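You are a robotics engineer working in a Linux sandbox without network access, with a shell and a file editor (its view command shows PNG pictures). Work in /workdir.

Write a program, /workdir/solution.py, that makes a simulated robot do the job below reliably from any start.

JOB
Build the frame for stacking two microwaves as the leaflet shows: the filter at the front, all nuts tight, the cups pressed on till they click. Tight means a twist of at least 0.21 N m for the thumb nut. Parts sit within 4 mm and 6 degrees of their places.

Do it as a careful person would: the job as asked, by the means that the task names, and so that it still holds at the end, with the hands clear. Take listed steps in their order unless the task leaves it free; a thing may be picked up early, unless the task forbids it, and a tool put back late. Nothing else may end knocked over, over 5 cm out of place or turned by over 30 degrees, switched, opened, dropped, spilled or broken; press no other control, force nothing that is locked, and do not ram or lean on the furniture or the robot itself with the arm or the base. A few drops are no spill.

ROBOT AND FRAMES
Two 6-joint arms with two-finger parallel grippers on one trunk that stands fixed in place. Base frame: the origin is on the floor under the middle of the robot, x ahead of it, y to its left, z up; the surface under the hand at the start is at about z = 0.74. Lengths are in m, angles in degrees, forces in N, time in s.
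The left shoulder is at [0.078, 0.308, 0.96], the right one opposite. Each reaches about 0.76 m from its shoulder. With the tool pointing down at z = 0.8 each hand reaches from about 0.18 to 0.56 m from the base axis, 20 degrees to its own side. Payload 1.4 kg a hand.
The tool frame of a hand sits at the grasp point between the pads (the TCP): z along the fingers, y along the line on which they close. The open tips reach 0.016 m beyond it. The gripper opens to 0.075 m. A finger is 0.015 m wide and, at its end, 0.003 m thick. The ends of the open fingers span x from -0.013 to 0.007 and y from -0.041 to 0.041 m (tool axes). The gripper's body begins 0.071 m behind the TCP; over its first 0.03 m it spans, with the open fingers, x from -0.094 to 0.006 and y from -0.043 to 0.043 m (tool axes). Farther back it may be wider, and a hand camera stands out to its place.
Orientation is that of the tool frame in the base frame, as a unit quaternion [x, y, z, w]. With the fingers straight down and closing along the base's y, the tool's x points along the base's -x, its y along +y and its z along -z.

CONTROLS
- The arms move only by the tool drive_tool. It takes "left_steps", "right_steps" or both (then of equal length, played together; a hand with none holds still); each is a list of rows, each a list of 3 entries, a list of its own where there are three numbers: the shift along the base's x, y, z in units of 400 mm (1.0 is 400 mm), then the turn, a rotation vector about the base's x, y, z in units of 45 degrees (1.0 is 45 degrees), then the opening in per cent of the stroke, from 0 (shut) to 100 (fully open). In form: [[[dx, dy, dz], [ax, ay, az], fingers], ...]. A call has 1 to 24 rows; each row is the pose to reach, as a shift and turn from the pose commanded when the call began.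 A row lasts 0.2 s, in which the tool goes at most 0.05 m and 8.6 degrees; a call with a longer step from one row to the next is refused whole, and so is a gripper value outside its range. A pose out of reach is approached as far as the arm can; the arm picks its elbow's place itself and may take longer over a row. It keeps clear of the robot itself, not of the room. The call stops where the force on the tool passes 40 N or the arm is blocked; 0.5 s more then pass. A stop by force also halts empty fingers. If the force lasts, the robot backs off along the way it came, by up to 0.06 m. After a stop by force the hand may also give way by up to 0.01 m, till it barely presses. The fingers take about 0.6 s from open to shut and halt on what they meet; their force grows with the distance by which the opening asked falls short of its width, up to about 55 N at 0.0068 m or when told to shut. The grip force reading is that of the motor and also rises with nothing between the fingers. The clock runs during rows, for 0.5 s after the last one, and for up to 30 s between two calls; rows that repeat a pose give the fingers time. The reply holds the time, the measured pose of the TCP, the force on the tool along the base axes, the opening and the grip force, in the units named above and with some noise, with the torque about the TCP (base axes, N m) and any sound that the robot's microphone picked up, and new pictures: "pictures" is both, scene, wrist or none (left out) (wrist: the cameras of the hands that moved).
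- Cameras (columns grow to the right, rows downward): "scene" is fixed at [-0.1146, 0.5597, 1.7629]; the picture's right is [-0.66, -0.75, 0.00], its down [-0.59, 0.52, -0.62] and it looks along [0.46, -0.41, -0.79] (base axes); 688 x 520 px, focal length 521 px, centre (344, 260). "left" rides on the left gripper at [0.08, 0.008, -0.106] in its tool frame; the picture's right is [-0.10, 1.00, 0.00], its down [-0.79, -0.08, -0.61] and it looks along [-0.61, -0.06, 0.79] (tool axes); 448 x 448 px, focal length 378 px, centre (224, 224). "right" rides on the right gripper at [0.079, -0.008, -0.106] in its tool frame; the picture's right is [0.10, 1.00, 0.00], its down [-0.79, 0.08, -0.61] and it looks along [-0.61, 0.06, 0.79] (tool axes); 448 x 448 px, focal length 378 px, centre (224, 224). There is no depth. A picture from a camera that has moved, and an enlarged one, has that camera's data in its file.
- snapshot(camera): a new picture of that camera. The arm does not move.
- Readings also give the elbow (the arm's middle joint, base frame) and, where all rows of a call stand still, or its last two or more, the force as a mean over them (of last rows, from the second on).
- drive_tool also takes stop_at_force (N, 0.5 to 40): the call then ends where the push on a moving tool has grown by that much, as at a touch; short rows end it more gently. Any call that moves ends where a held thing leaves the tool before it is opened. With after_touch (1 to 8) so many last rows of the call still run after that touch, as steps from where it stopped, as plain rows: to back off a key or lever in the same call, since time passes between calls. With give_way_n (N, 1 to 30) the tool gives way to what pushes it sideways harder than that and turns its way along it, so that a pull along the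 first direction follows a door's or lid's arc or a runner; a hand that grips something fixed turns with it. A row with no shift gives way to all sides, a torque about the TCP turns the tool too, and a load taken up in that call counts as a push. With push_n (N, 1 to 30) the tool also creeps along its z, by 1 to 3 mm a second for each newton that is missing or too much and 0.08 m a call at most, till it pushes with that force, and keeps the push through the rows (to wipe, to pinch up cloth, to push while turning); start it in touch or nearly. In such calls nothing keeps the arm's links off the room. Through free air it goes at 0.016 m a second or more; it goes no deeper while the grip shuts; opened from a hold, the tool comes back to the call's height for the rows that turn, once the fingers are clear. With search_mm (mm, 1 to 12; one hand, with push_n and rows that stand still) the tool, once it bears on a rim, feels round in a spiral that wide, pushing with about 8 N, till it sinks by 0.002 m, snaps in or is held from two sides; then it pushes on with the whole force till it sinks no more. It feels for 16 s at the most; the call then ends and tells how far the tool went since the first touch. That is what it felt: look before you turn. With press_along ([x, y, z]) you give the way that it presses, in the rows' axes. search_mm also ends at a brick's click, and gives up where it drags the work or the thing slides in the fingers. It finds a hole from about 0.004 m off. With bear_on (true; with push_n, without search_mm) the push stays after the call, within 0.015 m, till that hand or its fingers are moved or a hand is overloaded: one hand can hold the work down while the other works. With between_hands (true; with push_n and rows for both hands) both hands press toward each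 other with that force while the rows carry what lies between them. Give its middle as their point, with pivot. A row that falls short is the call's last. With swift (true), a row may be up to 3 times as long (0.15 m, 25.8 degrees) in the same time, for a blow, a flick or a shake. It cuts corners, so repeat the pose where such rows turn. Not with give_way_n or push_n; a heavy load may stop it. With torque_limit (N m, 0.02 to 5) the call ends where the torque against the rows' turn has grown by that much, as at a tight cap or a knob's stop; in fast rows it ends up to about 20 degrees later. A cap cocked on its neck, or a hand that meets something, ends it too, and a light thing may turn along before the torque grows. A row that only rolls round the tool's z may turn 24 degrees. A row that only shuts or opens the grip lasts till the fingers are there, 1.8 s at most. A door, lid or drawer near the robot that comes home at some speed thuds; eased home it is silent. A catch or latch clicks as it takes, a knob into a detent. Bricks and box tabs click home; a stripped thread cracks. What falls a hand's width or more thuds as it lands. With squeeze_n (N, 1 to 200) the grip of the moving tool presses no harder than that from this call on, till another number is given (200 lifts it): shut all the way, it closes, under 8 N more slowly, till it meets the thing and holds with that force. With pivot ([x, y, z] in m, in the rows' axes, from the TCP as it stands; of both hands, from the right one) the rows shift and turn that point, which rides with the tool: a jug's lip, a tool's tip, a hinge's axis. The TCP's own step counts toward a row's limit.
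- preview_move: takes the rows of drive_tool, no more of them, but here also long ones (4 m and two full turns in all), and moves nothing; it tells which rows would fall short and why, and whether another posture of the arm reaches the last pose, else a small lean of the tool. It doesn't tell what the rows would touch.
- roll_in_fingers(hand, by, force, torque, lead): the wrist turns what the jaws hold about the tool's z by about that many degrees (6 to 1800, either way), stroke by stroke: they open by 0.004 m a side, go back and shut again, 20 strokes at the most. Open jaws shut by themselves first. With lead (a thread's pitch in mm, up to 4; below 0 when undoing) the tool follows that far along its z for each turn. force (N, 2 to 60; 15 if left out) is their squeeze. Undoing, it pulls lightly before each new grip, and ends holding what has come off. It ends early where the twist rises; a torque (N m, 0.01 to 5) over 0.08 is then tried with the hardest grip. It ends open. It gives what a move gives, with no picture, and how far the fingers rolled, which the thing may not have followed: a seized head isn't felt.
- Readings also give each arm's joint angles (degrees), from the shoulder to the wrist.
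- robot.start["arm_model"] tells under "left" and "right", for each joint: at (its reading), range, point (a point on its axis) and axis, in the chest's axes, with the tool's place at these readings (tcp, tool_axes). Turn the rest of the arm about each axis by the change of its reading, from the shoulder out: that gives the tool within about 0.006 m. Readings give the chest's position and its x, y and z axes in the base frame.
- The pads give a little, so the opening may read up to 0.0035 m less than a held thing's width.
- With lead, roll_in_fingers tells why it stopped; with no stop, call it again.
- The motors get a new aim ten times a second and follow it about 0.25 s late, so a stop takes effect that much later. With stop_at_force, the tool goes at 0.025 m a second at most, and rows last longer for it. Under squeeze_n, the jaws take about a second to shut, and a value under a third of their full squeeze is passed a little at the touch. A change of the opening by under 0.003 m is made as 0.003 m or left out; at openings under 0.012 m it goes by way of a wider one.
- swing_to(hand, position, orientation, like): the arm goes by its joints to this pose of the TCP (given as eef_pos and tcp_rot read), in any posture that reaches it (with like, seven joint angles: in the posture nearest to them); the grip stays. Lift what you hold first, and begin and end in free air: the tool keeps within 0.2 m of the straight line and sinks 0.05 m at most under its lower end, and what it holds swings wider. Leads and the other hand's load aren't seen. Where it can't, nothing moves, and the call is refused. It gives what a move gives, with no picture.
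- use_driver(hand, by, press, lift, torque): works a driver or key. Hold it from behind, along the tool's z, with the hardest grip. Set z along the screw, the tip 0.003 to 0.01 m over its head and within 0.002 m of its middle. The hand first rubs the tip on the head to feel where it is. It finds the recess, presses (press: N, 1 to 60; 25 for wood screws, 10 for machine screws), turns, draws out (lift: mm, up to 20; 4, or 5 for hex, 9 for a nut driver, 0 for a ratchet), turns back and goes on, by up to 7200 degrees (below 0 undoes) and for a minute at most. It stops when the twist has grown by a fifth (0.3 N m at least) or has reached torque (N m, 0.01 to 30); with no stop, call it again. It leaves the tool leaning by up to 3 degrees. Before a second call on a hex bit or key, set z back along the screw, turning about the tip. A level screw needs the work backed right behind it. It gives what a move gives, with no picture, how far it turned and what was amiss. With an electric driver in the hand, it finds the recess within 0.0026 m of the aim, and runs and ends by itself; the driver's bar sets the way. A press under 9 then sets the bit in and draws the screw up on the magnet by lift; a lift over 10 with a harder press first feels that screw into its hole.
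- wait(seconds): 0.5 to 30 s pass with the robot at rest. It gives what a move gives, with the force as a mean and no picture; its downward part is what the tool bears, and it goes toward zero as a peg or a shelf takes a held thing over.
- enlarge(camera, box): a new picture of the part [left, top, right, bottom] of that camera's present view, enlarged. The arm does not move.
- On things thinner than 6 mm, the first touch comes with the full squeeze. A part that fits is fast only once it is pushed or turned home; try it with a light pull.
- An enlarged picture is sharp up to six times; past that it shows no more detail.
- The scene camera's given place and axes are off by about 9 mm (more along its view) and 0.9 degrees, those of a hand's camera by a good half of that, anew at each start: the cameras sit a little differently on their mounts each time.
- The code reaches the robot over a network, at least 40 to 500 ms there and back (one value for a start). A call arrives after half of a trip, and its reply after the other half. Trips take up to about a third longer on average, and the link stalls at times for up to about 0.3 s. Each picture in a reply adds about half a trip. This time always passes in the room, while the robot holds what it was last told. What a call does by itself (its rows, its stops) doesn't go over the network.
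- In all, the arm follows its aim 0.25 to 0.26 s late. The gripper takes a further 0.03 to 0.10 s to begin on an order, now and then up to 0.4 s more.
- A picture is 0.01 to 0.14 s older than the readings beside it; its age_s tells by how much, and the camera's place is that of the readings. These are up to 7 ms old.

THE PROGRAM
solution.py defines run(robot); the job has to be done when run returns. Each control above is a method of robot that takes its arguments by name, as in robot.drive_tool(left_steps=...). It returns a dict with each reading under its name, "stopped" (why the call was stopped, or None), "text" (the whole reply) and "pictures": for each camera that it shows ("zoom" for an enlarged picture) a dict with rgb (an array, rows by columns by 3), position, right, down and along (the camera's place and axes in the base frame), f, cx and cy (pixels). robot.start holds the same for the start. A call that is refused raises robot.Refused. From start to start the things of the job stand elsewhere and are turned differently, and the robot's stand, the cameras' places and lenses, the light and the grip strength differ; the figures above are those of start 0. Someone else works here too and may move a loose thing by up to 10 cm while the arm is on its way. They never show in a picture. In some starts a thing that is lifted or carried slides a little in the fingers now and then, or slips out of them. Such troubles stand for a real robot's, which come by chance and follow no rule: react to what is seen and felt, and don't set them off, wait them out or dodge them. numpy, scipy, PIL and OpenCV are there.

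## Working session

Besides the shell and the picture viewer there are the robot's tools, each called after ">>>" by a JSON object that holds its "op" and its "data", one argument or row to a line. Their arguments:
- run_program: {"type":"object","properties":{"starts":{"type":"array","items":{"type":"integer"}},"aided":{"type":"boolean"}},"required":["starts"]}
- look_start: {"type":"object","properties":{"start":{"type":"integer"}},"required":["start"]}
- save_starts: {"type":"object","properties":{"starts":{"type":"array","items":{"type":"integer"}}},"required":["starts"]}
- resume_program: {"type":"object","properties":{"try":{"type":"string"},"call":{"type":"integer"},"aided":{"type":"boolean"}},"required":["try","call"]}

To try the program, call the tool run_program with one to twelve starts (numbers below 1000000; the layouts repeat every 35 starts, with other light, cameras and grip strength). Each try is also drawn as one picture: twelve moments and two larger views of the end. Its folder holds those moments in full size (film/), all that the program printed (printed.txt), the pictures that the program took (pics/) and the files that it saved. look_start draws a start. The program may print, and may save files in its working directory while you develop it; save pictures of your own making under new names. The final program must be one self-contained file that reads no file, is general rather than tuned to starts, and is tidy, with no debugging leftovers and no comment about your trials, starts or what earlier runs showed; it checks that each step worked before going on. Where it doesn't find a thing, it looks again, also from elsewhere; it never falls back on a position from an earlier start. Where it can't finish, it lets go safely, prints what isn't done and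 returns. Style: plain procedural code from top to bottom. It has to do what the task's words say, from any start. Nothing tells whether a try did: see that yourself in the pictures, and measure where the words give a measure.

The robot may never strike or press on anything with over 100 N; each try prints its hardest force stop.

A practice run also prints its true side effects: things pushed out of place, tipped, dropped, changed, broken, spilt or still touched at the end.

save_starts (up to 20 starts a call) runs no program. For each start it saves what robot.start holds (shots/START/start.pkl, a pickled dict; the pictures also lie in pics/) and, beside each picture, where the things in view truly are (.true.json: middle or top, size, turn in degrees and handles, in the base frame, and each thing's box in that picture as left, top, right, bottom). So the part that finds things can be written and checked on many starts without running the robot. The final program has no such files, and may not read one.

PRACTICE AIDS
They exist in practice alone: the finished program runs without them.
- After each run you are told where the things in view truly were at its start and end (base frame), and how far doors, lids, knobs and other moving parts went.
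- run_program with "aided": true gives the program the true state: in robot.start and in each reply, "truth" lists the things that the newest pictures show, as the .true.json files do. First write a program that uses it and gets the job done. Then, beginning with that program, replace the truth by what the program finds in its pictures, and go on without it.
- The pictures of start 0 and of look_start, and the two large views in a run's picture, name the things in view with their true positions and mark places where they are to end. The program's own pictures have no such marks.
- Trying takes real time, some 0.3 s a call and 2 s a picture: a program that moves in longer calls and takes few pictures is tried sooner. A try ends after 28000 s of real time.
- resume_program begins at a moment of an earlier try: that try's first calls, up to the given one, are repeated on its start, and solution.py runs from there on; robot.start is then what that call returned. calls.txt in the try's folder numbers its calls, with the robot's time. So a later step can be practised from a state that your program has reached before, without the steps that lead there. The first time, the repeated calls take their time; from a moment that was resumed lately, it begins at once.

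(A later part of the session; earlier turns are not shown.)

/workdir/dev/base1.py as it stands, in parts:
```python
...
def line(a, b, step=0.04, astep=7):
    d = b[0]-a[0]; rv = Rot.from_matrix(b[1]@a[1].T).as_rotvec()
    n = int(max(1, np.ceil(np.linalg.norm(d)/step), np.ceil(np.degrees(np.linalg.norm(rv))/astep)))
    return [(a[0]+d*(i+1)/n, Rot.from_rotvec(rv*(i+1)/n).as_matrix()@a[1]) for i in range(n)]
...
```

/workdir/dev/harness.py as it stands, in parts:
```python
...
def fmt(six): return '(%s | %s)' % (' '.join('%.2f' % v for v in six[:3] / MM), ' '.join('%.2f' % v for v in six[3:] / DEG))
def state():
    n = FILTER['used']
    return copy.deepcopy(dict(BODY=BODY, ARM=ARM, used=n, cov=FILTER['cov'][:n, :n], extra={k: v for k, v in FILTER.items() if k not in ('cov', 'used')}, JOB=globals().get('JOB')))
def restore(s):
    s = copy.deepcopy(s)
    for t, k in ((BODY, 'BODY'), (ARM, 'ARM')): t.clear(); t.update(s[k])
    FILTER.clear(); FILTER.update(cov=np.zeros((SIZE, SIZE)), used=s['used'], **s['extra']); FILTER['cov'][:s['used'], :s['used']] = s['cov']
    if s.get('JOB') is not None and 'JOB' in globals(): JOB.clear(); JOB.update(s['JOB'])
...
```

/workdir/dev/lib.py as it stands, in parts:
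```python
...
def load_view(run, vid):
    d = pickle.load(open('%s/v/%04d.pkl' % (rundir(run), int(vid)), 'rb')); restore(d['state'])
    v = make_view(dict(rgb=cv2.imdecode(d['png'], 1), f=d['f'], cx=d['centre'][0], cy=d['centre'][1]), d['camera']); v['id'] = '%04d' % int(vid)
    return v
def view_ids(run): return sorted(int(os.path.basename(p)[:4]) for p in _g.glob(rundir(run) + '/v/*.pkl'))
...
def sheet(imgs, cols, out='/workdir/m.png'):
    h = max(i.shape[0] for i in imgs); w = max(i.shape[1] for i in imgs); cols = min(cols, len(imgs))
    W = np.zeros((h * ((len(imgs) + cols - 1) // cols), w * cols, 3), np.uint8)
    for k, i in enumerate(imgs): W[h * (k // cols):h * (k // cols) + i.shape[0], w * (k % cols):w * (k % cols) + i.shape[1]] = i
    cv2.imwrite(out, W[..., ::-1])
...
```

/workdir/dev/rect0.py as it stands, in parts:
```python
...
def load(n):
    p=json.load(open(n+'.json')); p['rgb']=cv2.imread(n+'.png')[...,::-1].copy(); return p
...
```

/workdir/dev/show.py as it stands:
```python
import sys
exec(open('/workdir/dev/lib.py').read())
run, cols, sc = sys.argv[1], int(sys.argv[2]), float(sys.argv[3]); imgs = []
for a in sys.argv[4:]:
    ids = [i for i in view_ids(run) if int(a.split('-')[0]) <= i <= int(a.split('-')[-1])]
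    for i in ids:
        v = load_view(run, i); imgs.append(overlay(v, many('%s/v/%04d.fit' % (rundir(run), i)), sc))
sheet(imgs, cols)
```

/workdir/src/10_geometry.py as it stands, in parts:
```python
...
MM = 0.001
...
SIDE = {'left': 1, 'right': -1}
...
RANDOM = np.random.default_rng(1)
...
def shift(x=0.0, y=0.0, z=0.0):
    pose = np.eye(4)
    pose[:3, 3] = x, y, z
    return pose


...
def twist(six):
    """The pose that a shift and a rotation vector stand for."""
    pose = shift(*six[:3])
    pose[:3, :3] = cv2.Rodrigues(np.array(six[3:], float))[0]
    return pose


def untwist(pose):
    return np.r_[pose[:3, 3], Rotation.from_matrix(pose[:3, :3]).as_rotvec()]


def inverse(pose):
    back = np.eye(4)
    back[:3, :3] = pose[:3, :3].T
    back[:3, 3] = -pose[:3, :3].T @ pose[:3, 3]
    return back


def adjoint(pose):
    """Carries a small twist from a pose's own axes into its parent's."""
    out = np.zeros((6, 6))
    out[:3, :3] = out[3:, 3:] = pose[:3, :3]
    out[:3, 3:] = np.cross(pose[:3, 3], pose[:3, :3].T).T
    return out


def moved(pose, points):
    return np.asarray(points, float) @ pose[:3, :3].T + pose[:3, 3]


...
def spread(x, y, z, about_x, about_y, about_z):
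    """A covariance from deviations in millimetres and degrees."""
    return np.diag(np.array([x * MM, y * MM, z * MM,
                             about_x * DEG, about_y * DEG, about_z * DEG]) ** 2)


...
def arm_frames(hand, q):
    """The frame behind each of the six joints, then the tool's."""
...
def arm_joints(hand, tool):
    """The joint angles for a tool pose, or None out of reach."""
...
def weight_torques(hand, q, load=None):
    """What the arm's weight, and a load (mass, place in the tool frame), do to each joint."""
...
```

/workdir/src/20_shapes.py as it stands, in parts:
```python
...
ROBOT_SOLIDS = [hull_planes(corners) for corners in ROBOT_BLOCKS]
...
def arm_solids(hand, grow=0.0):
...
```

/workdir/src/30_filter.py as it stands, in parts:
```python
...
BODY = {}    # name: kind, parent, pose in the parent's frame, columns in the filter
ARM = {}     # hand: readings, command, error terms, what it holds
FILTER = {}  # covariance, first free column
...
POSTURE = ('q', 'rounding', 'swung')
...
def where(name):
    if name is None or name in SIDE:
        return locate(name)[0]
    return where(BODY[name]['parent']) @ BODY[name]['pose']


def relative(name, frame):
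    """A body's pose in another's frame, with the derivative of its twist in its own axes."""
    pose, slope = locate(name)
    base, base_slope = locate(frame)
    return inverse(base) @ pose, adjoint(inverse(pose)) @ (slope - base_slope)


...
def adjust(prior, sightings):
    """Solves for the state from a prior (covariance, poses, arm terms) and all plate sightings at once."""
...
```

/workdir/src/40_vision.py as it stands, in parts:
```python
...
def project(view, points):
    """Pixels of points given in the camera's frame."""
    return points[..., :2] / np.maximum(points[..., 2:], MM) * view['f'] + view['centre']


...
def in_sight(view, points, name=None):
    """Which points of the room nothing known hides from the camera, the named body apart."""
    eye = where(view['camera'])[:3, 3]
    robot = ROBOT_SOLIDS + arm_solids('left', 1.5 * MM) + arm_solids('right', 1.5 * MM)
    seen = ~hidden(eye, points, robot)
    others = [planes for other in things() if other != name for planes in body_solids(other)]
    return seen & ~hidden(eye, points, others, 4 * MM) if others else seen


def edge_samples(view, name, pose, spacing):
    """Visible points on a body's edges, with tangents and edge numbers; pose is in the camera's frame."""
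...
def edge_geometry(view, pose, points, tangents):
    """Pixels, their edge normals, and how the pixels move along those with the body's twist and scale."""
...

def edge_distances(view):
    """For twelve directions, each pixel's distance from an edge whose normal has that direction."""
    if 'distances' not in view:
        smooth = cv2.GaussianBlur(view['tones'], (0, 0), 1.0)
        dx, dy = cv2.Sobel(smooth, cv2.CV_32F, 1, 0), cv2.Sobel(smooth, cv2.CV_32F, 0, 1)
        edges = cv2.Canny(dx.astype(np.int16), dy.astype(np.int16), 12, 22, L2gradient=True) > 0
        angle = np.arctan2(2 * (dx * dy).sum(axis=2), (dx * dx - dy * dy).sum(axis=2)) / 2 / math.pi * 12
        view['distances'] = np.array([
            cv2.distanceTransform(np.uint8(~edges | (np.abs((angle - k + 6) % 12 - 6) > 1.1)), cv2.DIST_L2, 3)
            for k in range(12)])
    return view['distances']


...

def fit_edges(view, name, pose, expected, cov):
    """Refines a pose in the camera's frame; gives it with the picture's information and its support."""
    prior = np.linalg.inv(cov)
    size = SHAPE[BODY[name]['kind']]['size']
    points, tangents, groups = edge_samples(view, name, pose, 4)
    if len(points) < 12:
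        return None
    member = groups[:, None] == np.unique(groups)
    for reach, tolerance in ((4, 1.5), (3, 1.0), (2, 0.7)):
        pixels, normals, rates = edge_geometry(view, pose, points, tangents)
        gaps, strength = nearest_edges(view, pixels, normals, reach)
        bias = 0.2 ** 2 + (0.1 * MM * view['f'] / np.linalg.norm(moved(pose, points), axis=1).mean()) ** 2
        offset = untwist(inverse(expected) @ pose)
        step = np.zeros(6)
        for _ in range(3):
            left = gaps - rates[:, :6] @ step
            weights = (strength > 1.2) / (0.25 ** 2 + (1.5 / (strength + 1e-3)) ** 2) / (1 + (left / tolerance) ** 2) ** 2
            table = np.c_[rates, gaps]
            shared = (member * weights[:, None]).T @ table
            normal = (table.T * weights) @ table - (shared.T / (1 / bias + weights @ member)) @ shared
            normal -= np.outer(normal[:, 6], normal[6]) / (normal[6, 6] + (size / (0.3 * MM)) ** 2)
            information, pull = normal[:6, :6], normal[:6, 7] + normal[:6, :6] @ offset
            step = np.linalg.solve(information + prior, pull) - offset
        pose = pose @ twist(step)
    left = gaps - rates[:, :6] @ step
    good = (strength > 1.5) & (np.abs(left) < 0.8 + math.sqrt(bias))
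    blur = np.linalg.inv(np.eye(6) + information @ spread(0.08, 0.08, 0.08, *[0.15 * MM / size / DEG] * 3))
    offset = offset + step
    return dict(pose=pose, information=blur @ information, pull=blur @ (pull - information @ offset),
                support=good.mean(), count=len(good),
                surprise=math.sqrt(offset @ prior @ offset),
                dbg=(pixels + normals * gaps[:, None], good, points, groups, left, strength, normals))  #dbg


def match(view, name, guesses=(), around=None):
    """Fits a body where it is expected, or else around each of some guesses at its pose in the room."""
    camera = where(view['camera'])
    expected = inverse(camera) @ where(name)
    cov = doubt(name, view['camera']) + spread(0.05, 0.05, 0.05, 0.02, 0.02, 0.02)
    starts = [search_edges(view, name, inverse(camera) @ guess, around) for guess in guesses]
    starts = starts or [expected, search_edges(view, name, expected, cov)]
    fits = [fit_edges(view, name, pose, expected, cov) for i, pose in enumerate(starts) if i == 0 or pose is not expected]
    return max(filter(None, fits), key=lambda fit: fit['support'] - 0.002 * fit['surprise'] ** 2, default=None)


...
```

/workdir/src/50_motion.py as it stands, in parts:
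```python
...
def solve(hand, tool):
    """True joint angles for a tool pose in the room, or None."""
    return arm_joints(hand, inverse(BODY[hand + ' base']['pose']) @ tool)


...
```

>>> {"op": "run_program", "data": {
  "starts": [0,2,3]
}}

```text
start 0: the program crashed; ended at 69 s after 71 calls; force stops 0; side effects: none; picture: runs/012_start0/film.png
truly, at the start (base frame, m): stacking plate middle [0.495, 0.01, 0.781], turned -89.0 degrees; air filter middle [0.263, 0.022, 0.772], turned -94.0 degrees; short vent panel middle [0.488, 0.4, 0.772], turned 0.0 degrees; top rail middle [0.497, 0.325, 0.768], turned -90.0 degrees; rear stop middle [0.444, 0.512, 0.772], turned -13.0 degrees; corner pillar middle [0.485, 0.642, 0.765], turned 26.0 degrees; corner pillar middle [0.642, 0.497, 0.765], turned -77.0 degrees; long vent panel middle [0.706, -0.015, 0.772], turned -93.0 degrees; short vent panel middle [0.506, -0.382, 0.772], turned -2.0 degrees; top rail middle [0.518, -0.307, 0.768], turned -92.0 degrees; rear stop middle [0.259, -0.616, 0.764], turned -58.0 degrees; corner pillar middle [0.284, -0.382, 0.765], turned 95.0 degrees; corner pillar middle [0.461, -0.655, 0.765], turned 165.0 degrees; thumb nut middle [0.318, 0.565, 0.755], turned -48.0 degrees; foot cup middle [0.502, 0.556, 0.757], turned -90.0 degrees; thumb nut middle [0.394, 0.549, 0.755], turned 10.0 degrees
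truly, at the end (base frame, m): stacking plate middle [0.495, 0.01, 0.781], turned -89.0 degrees; air filter middle [0.263, 0.022, 0.772], turned -94.0 degrees; short vent panel middle [0.488, 0.4, 0.772], turned 0.0 degrees; top rail middle [0.497, 0.325, 0.768], turned -90.0 degrees; rear stop middle [0.444, 0.512, 0.772], turned -13.0 degrees; corner pillar middle [0.485, 0.642, 0.765], turned 26.0 degrees; corner pillar middle [0.642, 0.497, 0.765], turned -77.0 degrees; long vent panel middle [0.706, -0.015, 0.772], turned -93.0 degrees; short vent panel middle [0.506, -0.382, 0.772], turned -2.0 degrees; top rail middle [0.518, -0.307, 0.768], turned -92.0 degrees; rear stop middle [0.259, -0.616, 0.764], turned -58.0 degrees; corner pillar middle [0.284, -0.382, 0.765], turned 95.0 degrees; corner pillar middle [0.461, -0.655, 0.765], turned 165.0 degrees; thumb nut middle [0.318, 0.565, 0.755], turned -48.0 degrees; foot cup middle [0.502, 0.556, 0.757], turned -90.0 degrees; thumb nut middle [0.394, 0.549, 0.755], turned 10.0 degrees
Traceback (most recent call last):
  File "solution.py", line 1016, in run
    for a in (-26, -18, -12, -8, -4, 0, 4, 8, 14, 22, 32, 8, 4, 0, -4, -8, -12, -18): rec('tilt', P(-25, a, 10))
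                                                                                      ~~~^^^^^^^^^^^^^^^^^^^^^^^
  File "solution.py", line 1007, in rec
    follow(robot, hand, [q], hold=2); v = snapshot(robot, hand)
    ~~~~~~^^^^^^^^^^^^^^^^^^^^^^^^^^
  File "solution.py", line 876, in follow
    after = as_read(hand, q)
  File "solution.py", line 780, in as_read
    return q - joint_errors(hand, q - ARM[hand]['terms'][:6])
                                  ~~^~~~~~~~~~~~~~~~~~~~~~~~
TypeError: unsupported operand type(s) for -: 'NoneType' and 'float'

start 2: the program ran to its end; ended at 392 s after 440 calls; force stops 0; side effects: none; picture: runs/012_start2/film.png
truly, at the start (base frame, m): stacking plate middle [0.449, -0.008, 0.781], turned -90.0 degrees; air filter middle [0.212, -0.106, 0.772], turned -91.0 degrees; short vent panel middle [0.395, 0.383, 0.772], turned 3.0 degrees; top rail middle [0.408, 0.308, 0.768], turned -87.0 degrees; rear stop middle [0.695, 0.276, 0.764], turned -124.0 degrees; corner pillar middle [0.24, 0.462, 0.765], turned -68.0 degrees; corner pillar middle [0.35, 0.683, 0.765], turned -157.0 degrees; long vent panel middle [0.666, 0.004, 0.772], turned -80.0 degrees; short vent panel middle [0.487, -0.41, 0.772], turned -2.0 degrees; top rail middle [0.498, -0.335, 0.768], turned -92.0 degrees; rear stop middle [0.597, -0.553, 0.764], turned -91.0 degrees; corner pillar middle [0.275, -0.642, 0.765], turned -1.0 degrees; corner pillar middle [0.686, -0.455, 0.765], turned 177.0 degrees; thumb nut middle [0.362, 0.559, 0.755], turned -99.0 degrees; foot cup middle [0.501, 0.544, 0.757], turned -92.0 degrees; thumb nut middle [0.411, 0.545, 0.755], turned -92.0 degrees
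truly, at the end (base frame, m): stacking plate middle [0.449, -0.008, 0.781], turned -90.0 degrees; air filter middle [0.212, -0.106, 0.772], turned -91.0 degrees; short vent panel middle [0.395, 0.383, 0.772], turned 3.0 degrees; top rail middle [0.408, 0.308, 0.768], turned -87.0 degrees; rear stop middle [0.695, 0.276, 0.764], turned -124.0 degrees; corner pillar middle [0.24, 0.462, 0.765], turned -68.0 degrees; corner pillar middle [0.35, 0.683, 0.765], turned -157.0 degrees; long vent panel middle [0.666, 0.004, 0.772], turned -80.0 degrees; short vent panel middle [0.487, -0.41, 0.772], turned -2.0 degrees; top rail middle [0.498, -0.335, 0.768], turned -92.0 degrees; rear stop middle [0.597, -0.553, 0.764], turned -91.0 degrees; corner pillar middle [0.275, -0.642, 0.765], turned -1.0 degrees; corner pillar middle [0.686, -0.455, 0.765], turned 177.0 degrees; thumb nut middle [0.362, 0.559, 0.755], turned -99.0 degrees; foot cup middle [0.501, 0.544, 0.757], turned -92.0 degrees; thumb nut middle [0.411, 0.545, 0.755], turned -92.0 degrees

start 3: the program crashed; ended at 257 s after 265 calls; force stops 0; side effects: none; picture: runs/012_start3/film.png
truly, at the start (base frame, m): stacking plate middle [0.45, 0.118, 0.781], turned -91.0 degrees; air filter middle [0.217, 0.097, 0.772], turned -94.0 degrees; short vent panel middle [0.438, 0.503, 0.772], turned -1.0 degrees; top rail middle [0.446, 0.427, 0.768], turned -91.0 degrees; rear stop middle [0.534, 0.652, 0.772], turned -46.0 degrees; corner pillar middle [0.232, 0.554, 0.765], turned -104.0 degrees; corner pillar middle [0.33, 0.759, 0.765], turned -15.0 degrees; long vent panel middle [0.67, 0.14, 0.772], turned -89.0 degrees; short vent panel middle [0.465, -0.281, 0.772],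 turned -3.0 degrees; top rail middle [0.477, -0.206, 0.768], turned -93.0 degrees; rear stop middle [0.313, -0.279, 0.747], turned 168.0 degrees; corner pillar middle [0.359, -0.519, 0.765], turned 147.0 degrees; corner pillar middle [0.748, -0.264, 0.765], turned 10.0 degrees; thumb nut middle [0.31, 0.645, 0.755], turned -91.0 degrees; foot cup middle [0.446, 0.658, 0.757], turned -127.0 degrees; thumb nut middle [0.375, 0.644, 0.755], turned -91.0 degrees
truly, at the end (base frame, m): stacking plate middle [0.45, 0.118, 0.781], turned -91.0 degrees; air filter middle [0.217, 0.097, 0.772], turned -94.0 degrees; short vent panel middle [0.438, 0.503, 0.772], turned -1.0 degrees; top rail middle [0.446, 0.427, 0.768], turned -91.0 degrees; rear stop middle [0.534, 0.652, 0.772], turned -46.0 degrees; corner pillar middle [0.232, 0.554, 0.765], turned -104.0 degrees; corner pillar middle [0.33, 0.759, 0.765], turned -15.0 degrees; long vent panel middle [0.67, 0.14, 0.772], turned -89.0 degrees; short vent panel middle [0.465, -0.281, 0.772], turned -3.0 degrees; top rail middle [0.477, -0.206, 0.768], turned -93.0 degrees; rear stop middle [0.313, -0.279, 0.747], turned 168.0 degrees; corner pillar middle [0.359, -0.519, 0.765], turned 147.0 degrees; corner pillar middle [0.748, -0.264, 0.765], turned 10.0 degrees; thumb nut middle [0.31, 0.645, 0.755], turned -91.0 degrees; foot cup middle [0.446, 0.658, 0.757], turned -127.0 degrees; thumb nut middle [0.375, 0.644, 0.755], turned -91.0 degrees
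Traceback (most recent call last):
  File "solution.py", line 1015, in run
    for a in (-24, -14, -8, -4, -2, 0, 2, 4, 8, 14, 24, 8, 4, 2, 0, -2, -4, -8): rec('side', P(-25, -12, a))
                                                                                 ~~~^^^^^^^^^^^^^^^^^^^^^^^^
  File "solution.py", line 1007, in rec
    follow(robot, hand, [q], hold=2); v = snapshot(robot, hand)
    ~~~~~~^^^^^^^^^^^^^^^^^^^^^^^^^^
  File "solution.py", line 876, in follow
    after = as_read(hand, q)
  File "solution.py", line 780, in as_read
    return q - joint_errors(hand, q - ARM[hand]['terms'][:6])
                                  ~~^~~~~~~~~~~~~~~~~~~~~~~~
TypeError: unsupported operand type(s) for -: 'NoneType' and 'float'
```

```bash
cd /workdir
cat >> dev/lib.py <<'EOF'
def plot(series, w=440, h=300, title=''):
    img = np.full((h, w, 3), 255, np.uint8); X = np.concatenate([s[0] for s in series]); Y = np.concatenate([s[1] for s in series])
    x0, x1, y0, y1 = X.min(), X.max() + 1e-9, Y.min(), Y.max() + 1e-9
    f = lambda x, y: (int(45 + (x - x0) / (x1 - x0) * (w - 55)), int(h - 20 - (y - y0) / (y1 - y0) * (h - 40)))
    for y in np.linspace(y0, y1, 5): cv2.line(img, f(x0, y), f(x1, y), (225, 225, 225)); cv2.putText(img, '%.2f' % y, (0, f(x0, y)[1] + 4), 0, 0.38, (0, 0, 0))
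    for x in np.linspace(x0, x1, 5): cv2.line(img, f(x, y0), f(x, y1), (225, 225, 225)); cv2.putText(img, '%.2f' % x, (f(x, y0)[0] - 22, h - 4), 0, 0.38, (0, 0, 0))
    for s, c in zip(series, [(220, 0, 0), (0, 0, 220), (0, 150, 0), (200, 120, 0), (150, 0, 150), (0, 150, 150)] * 9):
        P = [f(x, y) for x, y in zip(s[0], s[1])]
        for p in P: cv2.circle(img, p, 2, c, -1)
        if len(s) > 2:
            for a, b in zip(P[:-1], P[1:]): cv2.line(img, a, b, c, 1, cv2.LINE_AA)
    cv2.putText(img, title, (50, 12), 0, 0.45, (0, 0, 0)); return img
EOF
cat > dev/t3.py <<'EOF'
exec(open('/workdir/dev/lib.py').read())
st,D=pickle.load(open('runs/012_start2/d.pkl','rb')); restore(st); imgs=[]
R={}
for h,tag,a,f in D:
    ARM[h].update(a)
    tool=where('plate')@inverse(f['pose'])@inverse(BODY[h+' camera']['pose'])
    dq=solve(h,tool)-arm_joints(h,arm_frames(h,a['q'])[6]@a['rounding'])
    R.setdefault((h,tag),[]).append((a['q'],weight_torques(h,a['q']),dq))
for tag,j,js in (('side',4,(4,)),('tilt',3,(3,)),('side',4,(5,)),('tilt',3,(1,2))):
    imgs.append(plot([(np.array([r[1][j] for r in R[h,tag]]),np.array([r[2][k] for r in R[h,tag]])-np.mean([r[2][k] for r in R[h,tag]]),1) for h in SIDE for k in js],title='%s dq%s vs tau%d'%(tag,js,j)))
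for j in (0,5):
    imgs.append(plot([(np.array([r[0][j] for r in R[h,'j%d'%j]])-R[h,'j%d'%j][2][0][j],np.array([r[2][j] for r in R[h,'j%d'%j]])-R[h,'j%d'%j][2][2][j],1) for h in SIDE],title='dq%d vs q'%j))
sheet(imgs,3)
EOF
python3 dev/t3.py; grep -h doubt runs/012*/log.txt | cut -c1-250
```

```text
[16 20s] left [ 0.1716  1.2914 -2.5219  4.5446  1.8666  0.9159  0.0383  0.0815  0.4027  0.6077 -0.1009  0.      0.      0.      0.      0.      0.    ] (-1.95 0.46 -3.47 | 1.07 -0.03 0.14) doubt (0.92 0.72 2.95 | 0.13 0.14 0.54)
[16 20s] left [ 0.2375 -0.474  -0.616  -0.6283  0.2523  3.1612  0.0471  0.0937  0.4712  0.8949  0.0701  0.      0.      0.      0.      0.      0.    ] (-6.83 3.53 9.56 | 0.72 1.62 1.79) doubt (3.58 2.20 5.06 | 0.33 0.34 0.57)
[234 214s] right [ 1.5591  0.2309 -3.1123  0.3986  0.3672 -0.525   0.0323  0.0694  0.4911  1.0122 -0.1038  0.      0.      0.      0.      0.      0.    ] (2.29 3.54 1.76 | -0.71 0.61 0.18) doubt (0.91 0.68 2.85 | 0.13 0.13 0.55)
[19 24s] left [ 0.8183  0.6614 -1.123  -1.6906  1.5563 -4.606   0.0151  0.0713  0.4537  1.0636 -0.0909  0.      0.      0.      0.      0.      0.    ] (1.15 1.68 -0.11 | -0.41 0.23 0.39) doubt (0.82 0.75 2.12 | 0.14 0.14 0.55)
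[237 232s] right [ 0.4821  0.8327 -3.0248 -0.2753  1.266   0.7816  0.0429  0.0784  0.5053  0.908  -0.1465  0.      0.      0.      0.      0.      0.    ] (-0.09 -0.09 -9.37 | 0.03 0.14 0.18) doubt (0.95 0.72 3.31 | 0.13 0.14 0.54)
```

View /workdir/m.png

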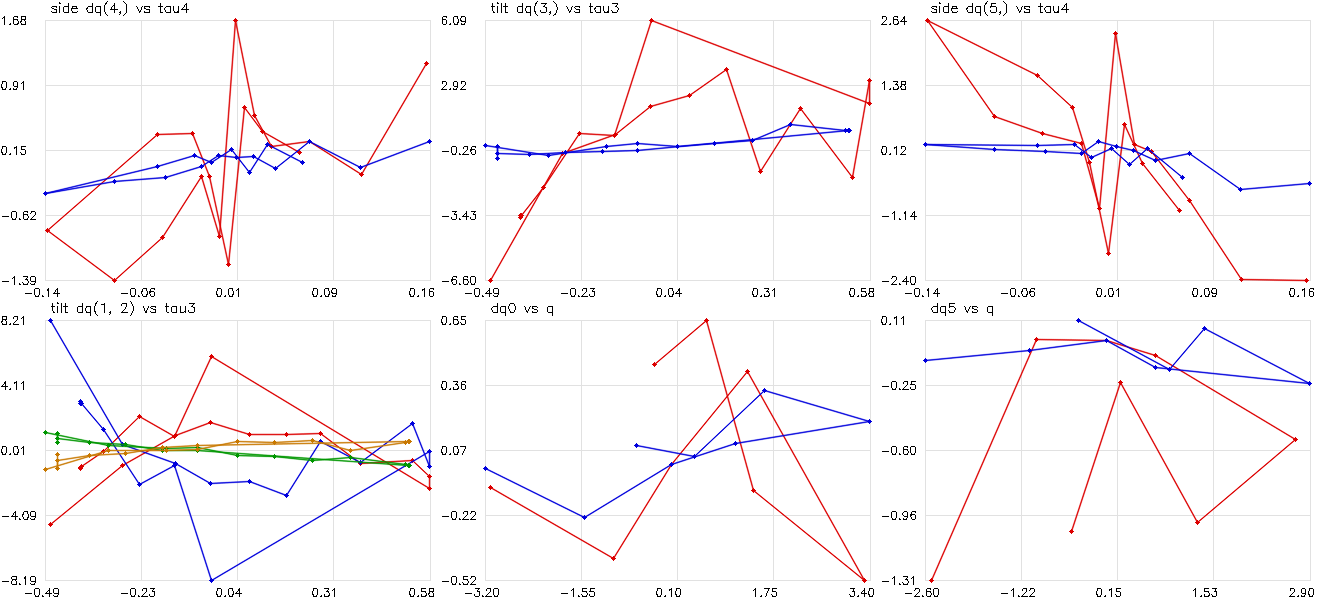

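```bash
cd /workdir; grep see runs/012_start2/log.txt | cut -c1-120 | sed -n '1,12p;80,92p'; python3 dev/show.py 012_start2 4 0.8 4-25 
```

```text
[4 6s]   see 0004 left  plate OK  sup 0.77 n 207 sur 0.8 (0.97 -2.89 -5.97 | -0.63 2.02 0.38)
[7 9s]   see 0007 left  plate OK  sup 0.64 n 208 sur 2.9 (-5.43 -1.72 -1.24 | -0.25 0.19 -0.18)
[10 12s]   see 0010 left  plate BAD sup 0.59 n 200 sur 4.4 (3.03 -8.76 0.24 | 0.22 0.01 0.03)
[13 17s]   see 0013 left  plate OK  sup 0.70 n 191 sur 7.0 (12.00 5.31 -0.11 | 2.13 0.46 0.80)
[16 20s]   see 0016 left  plate BAD sup 0.56 n 151 sur 3.8 (-4.62 6.99 -5.58 | 0.91 -0.15 -0.11)
[20 25s]   see 0020 left  plate OK  sup 0.81 n 221 sur 1.0 (-6.01 -17.12 -9.13 | 0.65 0.20 0.03)
[23 28s]   see 0023 left  plate OK  sup 0.88 n 200 sur 0.9 (-5.08 -12.19 -6.14 | 1.36 -1.17 -0.39)
[26 30s]   see 0026 left  plate OK  sup 0.88 n 201 sur 0.7 (-2.32 -8.21 -7.89 | 1.25 0.88 -0.33)
[29 33s]   see 0029 left  plate OK  sup 0.60 n 211 sur 0.5 (-1.67 -6.80 -1.82 | 0.36 -0.65 -0.74)
[32 35s]   see 0032 left  plate OK  sup 0.81 n 213 sur 0.5 (-0.48 -6.05 -4.27 | 0.70 0.83 -0.36)
[35 38s]   see 0035 left  plate OK  sup 0.75 n 219 sur 0.5 (1.10 -4.10 3.55 | -1.26 0.54 -0.46)
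[38 40s]   see 0038 left  plate OK  sup 0.61 n 220 sur 0.7 (0.71 -4.85 -5.20 | 2.21 0.09 -0.52)
[244 225s]   see 0244 right plate OK  sup 0.98 n 212 sur 0.1 (0.50 0.61 0.35 | 0.28 -0.10 -0.07)
[247 227s]   see 0247 right plate OK  sup 0.95 n 220 sur 0.1 (0.11 0.36 1.01 | 0.10 -0.46 0.08)
[250 230s]   see 0250 right plate OK  sup 0.97 n 225 sur 0.1 (0.25 -0.05 -0.48 | 0.03 0.22 0.02)
[253 232s]   see 0253 right plate OK  sup 0.97 n 230 sur 0.1 (-0.06 0.49 -0.07 | 0.05 0.20 0.14)
[256 235s]   see 0256 right plate OK  sup 0.99 n 234 sur 0.1 (0.10 -0.20 -0.12 | 0.12 0.19 0.09)
[259 238s]   see 0259 right plate OK  sup 0.94 n 236 sur 0.1 (0.60 -0.58 -0.40 | -0.00 0.07 -0.04)
[262 240s]   see 0262 right plate OK  sup 0.98 n 240 sur 0.1 (0.32 -0.89 -0.88 | -0.12 0.08 0.06)
[265 243s]   see 0265 right plate OK  sup 0.98 n 242 sur 0.1 (1.04 -1.66 -0.46 | -0.14 0.09 -0.03)
[268 245s]   see 0268 right plate OK  sup 0.92 n 237 sur 0.1 (1.26 -1.85 -0.60 | -0.25 0.12 0.06)
[271 248s]   see 0271 right plate OK  sup 0.98 n 240 sur 0.1 (-0.21 0.39 0.06 | 0.11 0.01 0.19)
[274 251s]   see 0274 right plate OK  sup 0.96 n 238 sur 0.1 (-0.25 0.24 0.13 | 0.19 0.06 0.10)
[277 253s]   see 0277 right plate OK  sup 0.95 n 235 sur 0.1 (0.16 0.25 -0.51 | -0.08 0.26 -0.01)
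[280 256s]   see 0280 right plate OK  sup 0.97 n 231 sur 0.1 (0.22 0.63 -0.29 | 0.13 0.24 0.02)
```

View /workdir/m.png

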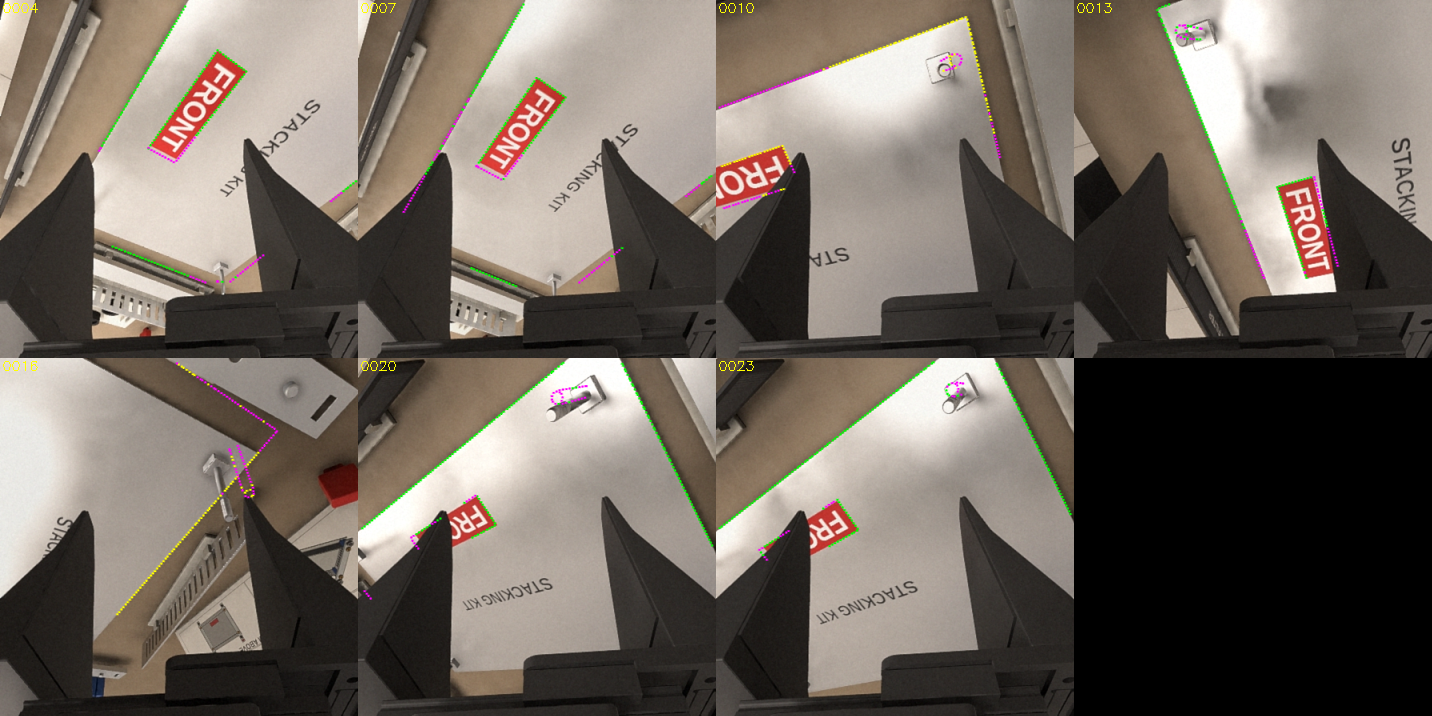

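```bash
cd /workdir
python3 - <<'EOF'
p='/workdir/src/40_vision.py'; s=open(p).read()
old=s[s.index("def edge_distances("):s.index("def fit_edges(")]
new='''def edge_map(view):
    """For twelve directions of the normal and each pixel, the nearest edge pixel of that direction."""
    if 'edges' not in view:
        smooth = cv2.GaussianBlur(view['tones'], (0, 0), 1.0)
        dx, dy = cv2.Sobel(smooth, cv2.CV_32F, 1, 0), cv2.Sobel(smooth, cv2.CV_32F, 0, 1)
        edges = cv2.Canny(dx.astype(np.int16), dy.astype(np.int16), 12, 22, L2gradient=True) > 0
        angle = np.arctan2(2 * (dx * dy).sum(axis=2), (dx * dx - dy * dy).sum(axis=2)) / 2 / math.pi * 12
        maps = []
        for direction in range(12):
            own = edges & (np.abs((angle - direction + 6) % 12 - 6) < 1.1)
            labels = cv2.distanceTransformWithLabels(np.uint8(~own), cv2.DIST_L2, 3, labelType=cv2.DIST_LABEL_PIXEL)[1]
            maps.append(np.float32(np.vstack([(-999, -999), np.argwhere(own)[:, ::-1] + 0.5]))[labels])
        view['edges'] = np.array(maps)
    return view['edges']


def search_edges(view, name, pose, cov):
    """A few good poses within a covariance of this one: many random starts are drawn to the nearest edges."""
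    points, tangents, groups = edge_samples(view, name, pose, 4)
    if len(points) < 12:
        return []
    pick = np.argsort(RANDOM.random(len(points)) * np.sqrt(np.bincount(groups)[groups]))[:120]
    points = points[pick]
    _, normals, rates = edge_geometry(view, pose, points, tangents[pick])
    rates = rates[:, :6]
    width = math.sqrt(np.trace(rates.T @ rates @ cov) / len(points))
    if width < 0.7:
        return []
    direction = np.round(np.arctan2(normals[:, 1], normals[:, 0]) / math.pi * 12).astype(int) % 12
    outer = (rates[:, :, None] * rates[:, None, :]).reshape(-1, 36)
    prior = np.linalg.inv(cov)
    count = int(np.clip(60 * width, 80, 1200))
    twists = RANDOM.normal(size=(count, 6)) @ np.linalg.cholesky(cov).T * 1.2
    scales = 2 * max(width / 2, 1) ** RANDOM.random((count, 1))
    for step in range(13):
        turned = pose[:3, :3] @ Rotation.from_rotvec(twists[:, 3:]).as_matrix()
        seen = points @ turned.transpose(0, 2, 1) + moved(pose, twists[:, :3])[:, None]
        pixels = project(view, seen)
        column, row = np.moveaxis(np.clip(pixels, 0, view['size'] - 1).astype(int), 2, 0)
        gaps = edge_map(view)[direction, row, column] - pixels
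        squares = np.sum(gaps ** 2, axis=2)
        scores = np.mean(1 / (1 + squares / (2.5 if step > 7 else 6)), axis=1)
        order = np.argsort(0.003 * np.sum((twists @ prior) * twists, axis=1) - scores)
        if step == 12:
            break
        weights = 0.3 / scales ** 2 / (1 + squares / scales ** 2) ** 2
        normal = (weights @ outer).reshape(-1, 6, 6) + 2 * prior
        gradient = (weights * np.sum(gaps * normals, axis=2)) @ rates - twists @ prior * (step > 3)
        twists = twists + np.linalg.solve(normal, gradient[:, :, None])[:, :, 0]
        scales = np.maximum(scales * 0.7, 1.5)
        if step in (3, 5, 7):
            twists, scales = twists[order[:len(order) // 3 + 8]], scales[order[:len(order) // 3 + 8]]
    best = []
    for six in twists[order]:
        if all(np.abs(rates @ (six - other)).max() > 2.5 for other in best):
            best.append(six)
    return [pose @ twist(six) for six in best[:3]]


'''
s=s.replace(old,new)
old=s[s.index("    starts = [search_edges("):s.index("    return max(filter(None, fits)")]
new='''    starts = []
    for pose in [inverse(camera) @ guess for guess in guesses] or [expected]:
        starts += [pose] + search_edges(view, name, pose, around if guesses else cov)
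    fits = [fit_edges(view, name, pose, expected, cov) for pose in starts]
'''
s=s.replace(old,new)
s=s.replace("""    robot = ROBOT_SOLIDS + arm_solids('left', 1.5 * MM) + arm_solids('right', 1.5 * MM)
""","""    columns = BODY[view['camera']]['columns']
    grow = MM + math.sqrt(FILTER['cov'][columns, columns][0, 0])
    robot = ROBOT_SOLIDS + arm_solids('left', grow) + arm_solids('right', grow)
""")
s=s.replace("""        bias = 0.2 ** 2 + (0.1 * MM * view['f'] / np.linalg.norm(moved(pose, points), axis=1).mean()) ** 2
""","""        bias = 0.2 ** 2 + (unsure * view['f'] / np.linalg.norm(moved(pose, points), axis=1).mean()) ** 2
""").replace("""    member = groups[:, None] == np.unique(groups)
""","""    member = groups[:, None] == np.unique(groups)
    unsure = np.where(np.unique(groups) >= 500, 0.4 * MM, 0.1 * MM)
""").replace("0.8 + math.sqrt(bias))","0.8 + member @ np.sqrt(bias))")
open(p,'w').write(s)
EOF
cat > dev/t4.py <<'EOF'
import sys
exec(open('/workdir/dev/lib.py').read())
for run in sys.argv[1:]:
    S=[]; out=[]; t=time.time(); V=[]
    for k,i in enumerate(view_ids(run)):
        keep=state() if k else None
        v=load_view(run,i); h=v['camera'].split()[0]
        if k==0:
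            prior=FILTER['prior']
            # label as a weak measurement
            M=relative('plate',v['camera'])[0]; A=adjoint(shift(-0.09))
            S0=[(h,{k:ARM[h][k] for k in POSTURE},dict(pose=M,information=np.linalg.inv(A@spread(4,4,15,30,30,2.5)@A.T),pull=np.zeros(6)))]
            adjust(prior,S0)
        else:
            post={hh:{kk:ARM[hh][kk] for kk in POSTURE+('opening',)} for hh in ARM}; restore(keep)
            for hh in ARM: ARM[hh].update(post[hh])
        f=match(v,'plate'); out.append('%.2f/%.1f'%(f['support'],f['surprise']))
        if f['support']>0.8:
            S.append((h,{k:ARM[h][k] for k in POSTURE},f)); V.append(i)
            if len(S)<12 or len(S)%6==0 or S[-5][0]!=h: adjust(prior,S)
    adjust(prior,S); print(run,' '.join(out),'%.0fs'%(time.time()-t))
    for h in SIDE: print(h,np.round(ARM[h]['terms'][:11],2),'cam',fmt(untwist(inverse(ARM[h]['mount'])@BODY[h+' camera']['pose'])),'base',fmt(untwist(inverse(shift(.06,.3*SIDE[h],.96))@BODY[h+' base']['pose']@shift(.06,.3*SIDE[h],.96))))
    pickle.dump((state(),prior,S,V),open('/tmp/%s.pkl'%run,'wb'))
EOF
python3 dev/t4.py 012_start2 012_start0 012_start3
```

```text
012_start2 0.99/1.6 1.00/1.5 0.98/1.9 0.97/2.8 0.98/3.6 0.96/5.0 0.99/1.4 0.96/1.5 0.97/1.8 0.98/2.4 0.98/2.1 0.96/1.1 0.94/1.7 0.95/1.8 0.94/3.1 0.96/2.9 0.98/1.3 0.97/0.7 0.95/1.1 0.97/2.2 0.99/1.1 0.98/2.5 0.97/1.2 0.97/2.0 0.99/1.2 0.95/4.0 0.97/4.9 0.97/4.7 0.97/4.9 0.94/6.0 0.96/3.8 0.95/3.3 0.96/4.2 0.95/4.2 0.97/3.6 0.98/2.2 0.98/3.0 0.98/3.7 0.99/3.4 0.98/3.2 0.99/3.2 0.96/1.7 0.96/1.7 0.97/1.4 0.97/1.5 0.97/1.0 0.96/1.9 0.95/1.7 0.97/1.5 0.97/3.9 0.96/1.6 0.96/1.8 0.97/0.7 0.95/0.8 0.96/1.1 0.96/1.9 0.98/1.5 0.98/1.6 0.98/2.1 0.96/1.9 0.97/1.1 0.97/1.3 0.97/1.3 0.98/1.6 0.98/1.4 0.96/1.2 0.96/1.3 0.95/1.7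 0.96/1.4 0.96/2.1 0.98/1.2 0.96/1.7 0.98/2.3 0.99/0.8 0.97/2.5 0.99/2.3 0.87/2.2 0.98/2.4 0.98/2.1 0.99/2.3 0.99/2.7 0.98/2.1 0.98/2.8 1.00/2.5 0.96/0.8 0.97/1.7 0.98/1.7 0.96/3.1 0.97/2.7 0.98/1.7 0.97/1.2 0.98/1.3 0.99/1.3 0.97/1.7 0.97/1.8 0.99/2.0 1.00/1.2 1.00/2.0 0.98/2.4 0.96/2.3 0.97/2.3 0.94/2.2 0.95/1.1 0.92/2.6 0.94/2.1 0.95/2.2 0.98/2.0 0.98/2.1 0.98/2.0 0.98/3.3 1.00/2.8 0.98/2.9 0.99/2.3 0.98/1.4 0.98/2.6 0.98/1.8 0.99/1.6 0.99/2.0 0.98/1.1 0.99/1.4 1.00/1.8 0.99/2.0 0.98/1.6 0.99/1.3 0.98/1.5 0.99/1.4 0.99/1.2 0.99/1.3 0.98/1.8 0.98/1.5 0.99/1.4 0.99/2.2 0.99/1.0 0.98/1.0 0.98/1.0 1.00/0.7 0.98/1.4 0.98/0.9 0.98/2.4 0.98/1.4 0.99/1.5 0.98/1.3 0.98/0.7 0.98/1.9 0.99/1.6 13s
left [-0.14  0.06 -0.49 -3.51 -1.49 -1.53  0.04  0.09  0.39  1.25 -0.07] cam (4.41 2.69 -4.44 | -0.07 0.61 0.16) base (-0.04 0.49 -3.64 | -0.14 -0.80 0.00)
right [-0.39  0.1  -0.7  -1.55  0.4  -0.31  0.05  0.01  0.8   1.53 -0.09] cam (0.85 6.56 -4.37 | -0.62 0.71 0.40) base (0.08 -0.47 -4.39 | 0.03 -0.99 -0.01)
012_start0 1.00/1.4 1.00/2.5 0.99/2.5 0.98/3.7 0.98/3.2 0.98/2.8 0.98/1.9 0.98/1.6 0.97/1.7 0.97/0.8 0.98/1.7 0.97/1.5 0.96/1.3 0.97/2.1 0.95/5.2 0.95/5.3 0.96/2.1 0.96/1.2 0.97/1.8 0.96/2.1 0.97/2.1 0.98/1.5 0.98/1.8 3s
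left [ 0.16  1.68 -1.67  3.19  2.08  1.41  0.02  0.1   0.5   0.52 -0.06] cam (-1.70 1.52 -5.57 | 1.17 -0.16 -0.06) base (-0.05 -0.01 -2.93 | -0.69 -1.22 -0.01)
right [ 0.    0.    0.    0.    0.    0.    0.04  0.1   0.47  0.9  -0.1 ] cam (0.00 0.00 0.00 | 0.00 0.00 0.00) base (0.00 0.00 0.00 | 0.00 -1.00 0.00)
012_start3 1.00/0.7 1.00/2.3 0.98/1.9 0.95/2.5 0.99/1.9 0.98/1.8 0.97/2.6 0.99/1.5 0.99/1.4 0.97/0.9 0.96/2.2 0.96/1.5 0.96/1.7 0.97/2.4 0.95/1.2 0.91/3.6 0.96/3.2 0.95/3.7 0.99/1.7 0.96/1.4 0.97/1.8 0.96/1.4 0.97/2.0 0.98/1.7 0.97/1.0 0.95/1.2 0.94/1.5 0.96/2.7 0.94/1.8 0.95/2.7 0.97/1.7 0.93/1.9 0.93/2.9 0.58/3.5 0.95/1.9 0.95/1.6 0.94/1.7 0.96/1.6 0.94/1.1 0.95/1.7 0.95/0.9 0.96/1.4 0.93/1.1 0.95/0.9 0.93/2.1 0.93/1.2 0.93/1.9 0.93/0.8 0.92/0.6 0.93/1.7 0.94/1.4 0.95/0.5 0.94/0.5 0.93/1.7 0.94/1.6 0.96/1.7 0.94/0.9 0.95/1.9 0.95/1.9 0.95/1.2 0.95/0.5 0.95/1.4 0.95/1.0 0.94/1.5 0.95/0.9 0.96/1.6 0.96/1.8 0.94/1.5 0.93/2.3 0.95/0.9 0.95/1.4 0.94/0.8 0.92/1.1 0.99/0.8 0.98/1.7 0.97/2.0 0.93/2.1 0.95/1.7 0.99/2.3 0.97/1.8 0.97/1.9 0.98/1.9 0.98/1.7 0.96/1.5 0.97/1.2 0.98/0.8 9s
left [ 0.14 -0.47 -0.09 -2.41  1.25 -4.76  0.06  0.1   0.54  1.16 -0.12] cam (1.33 4.40 0.41 | 0.13 0.29 0.45) base (0.11 -2.27 0.86 | -0.26 -0.19 -0.00)
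right [ 0.37  0.11 -1.02 -1.78  1.38  0.59  0.05  0.11  0.74  1.16 -0.1 ] cam (0.24 -0.05 -9.29 | 0.08 0.18 0.15) base (-0.13 2.11 -0.42 | 0.03 -0.76 0.01)
```

```bash
cd /workdir
cat > dev/t5.py <<'EOF'
exec(open('/workdir/dev/lib.py').read())
names='near_out far_out slant_near slant_far lab_a lab_b lab_x lab_z stud_r stud_xy tip_z tip_r'.split()
for run in ('012_start2','012_start0','012_start3'):
  st,prior,S,V=pickle.load(open('/tmp/%s.pkl'%run,'rb'))
  for hand in SIDE:
    H=np.eye(12)*1/0.001**2; b=np.zeros(12); rs=[]
    for h,a,f in S:
        if h!=hand: continue
        U,good,P,G,left,stg,N=f['dbg']; M=f['pose']; X=moved(M,P); eye=inverse(M)[:3,3]
        rate=np.c_[N,-np.sum(N*X[:,:2],1)/X[:,2]]*378.3/X[:,2:]@M[:3,:3]; J=np.c_[rate,np.cross(P,rate)]
        D=np.zeros((len(P),12,3)); out=np.array([(0,-1,0),(1,0,0),(0,1,0),(-1,0,0)],float)
        for i,(p,g) in enumerate(zip(P,G)):
            if g<4:
                near=(eye-p)@out[g]>0; D[i,0 if near else 1]=out[g]; D[i,2 if near else 3]=(0,0,1)
            elif g<8: D[i,4 if g%2 else 5]=out[g-4]; D[i,6]=(1,0,0); D[i,7]=(0,0,1)
            else:
                c=np.array([np.sign(p[0])*.13,np.sign(p[1])*.23,p[2]]); D[i,8 if g>=500 else 11]=(p-c)/np.linalg.norm(p-c); D[i,9]=(np.sign(p[0]),np.sign(p[1]),0)
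                if g<500: D[i,10]=(0,0,1)
        Jg=np.einsum('nk,njk->nj',rate,D); w=good/np.where(G>=8,0.6,0.25)**2/3
        A=(J.T*w)@J+np.linalg.inv(spread(3,3,3,.5,.5,.5)); B=(J.T*w)@Jg; K=B.T@np.linalg.inv(A)
        H+=(Jg.T*w)@Jg-K@B; b+=(Jg.T*w)@left-K@((J.T*w)@left); rs.append(left[good&(G<8)])
    if rs: print(run,hand,' '.join('%s %.2f(%.2f)'%t for t in zip(names,np.linalg.solve(H,b)/MM,np.sqrt(np.diag(np.linalg.inv(H)))/MM)),'rms %.2f'%np.concatenate(rs).std())
EOF
python3 dev/t5.py
```

```text
012_start2 left near_out -0.24(0.17) far_out -0.34(0.17) slant_near -0.39(0.33) slant_far 0.38(0.35) lab_a -0.29(0.02) lab_b -0.15(0.06) lab_x -0.09(0.12) lab_z 0.62(0.32) stud_r -0.10(0.02) stud_xy -0.10(0.15) tip_z -0.51(0.32) tip_r -0.06(0.02) rms 0.31
012_start2 right near_out -0.21(0.20) far_out -0.26(0.21) slant_near -1.02(0.35) slant_far 0.00(0.35) lab_a -0.23(0.02) lab_b -0.25(0.06) lab_x -0.31(0.15) lab_z 0.25(0.33) stud_r -0.14(0.02) stud_xy 0.07(0.18) tip_z -0.44(0.33) tip_r -0.06(0.02) rms 0.23
012_start0 left near_out -0.19(0.31) far_out -0.20(0.31) slant_near -0.50(0.53) slant_far 0.30(0.45) lab_a -0.40(0.03) lab_b -0.36(0.09) lab_x -0.05(0.23) lab_z 0.79(0.43) stud_r -0.04(0.03) stud_xy -0.12(0.28) tip_z -0.91(0.43) tip_r 0.02(0.04) rms 0.30
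012_start3 left near_out -0.10(0.21) far_out -0.18(0.22) slant_near -0.55(0.35) slant_far 0.02(0.37) lab_a -0.42(0.02) lab_b -0.33(0.06) lab_x -0.18(0.16) lab_z 0.63(0.33) stud_r -0.06(0.02) stud_xy -0.16(0.19) tip_z -0.17(0.32) tip_r -0.06(0.02) rms 0.30
012_start3 right near_out -0.40(0.33) far_out -0.52(0.34) slant_near -0.80(0.76) slant_far 0.86(0.51) lab_a -0.06(0.03) lab_b -0.00(0.11) lab_x -0.15(0.24) lab_z 0.61(0.47) stud_r -0.05(0.05) stud_xy 0.01(0.30) tip_z -0.72(0.56) tip_r -0.07(0.05) rms 0.27
```

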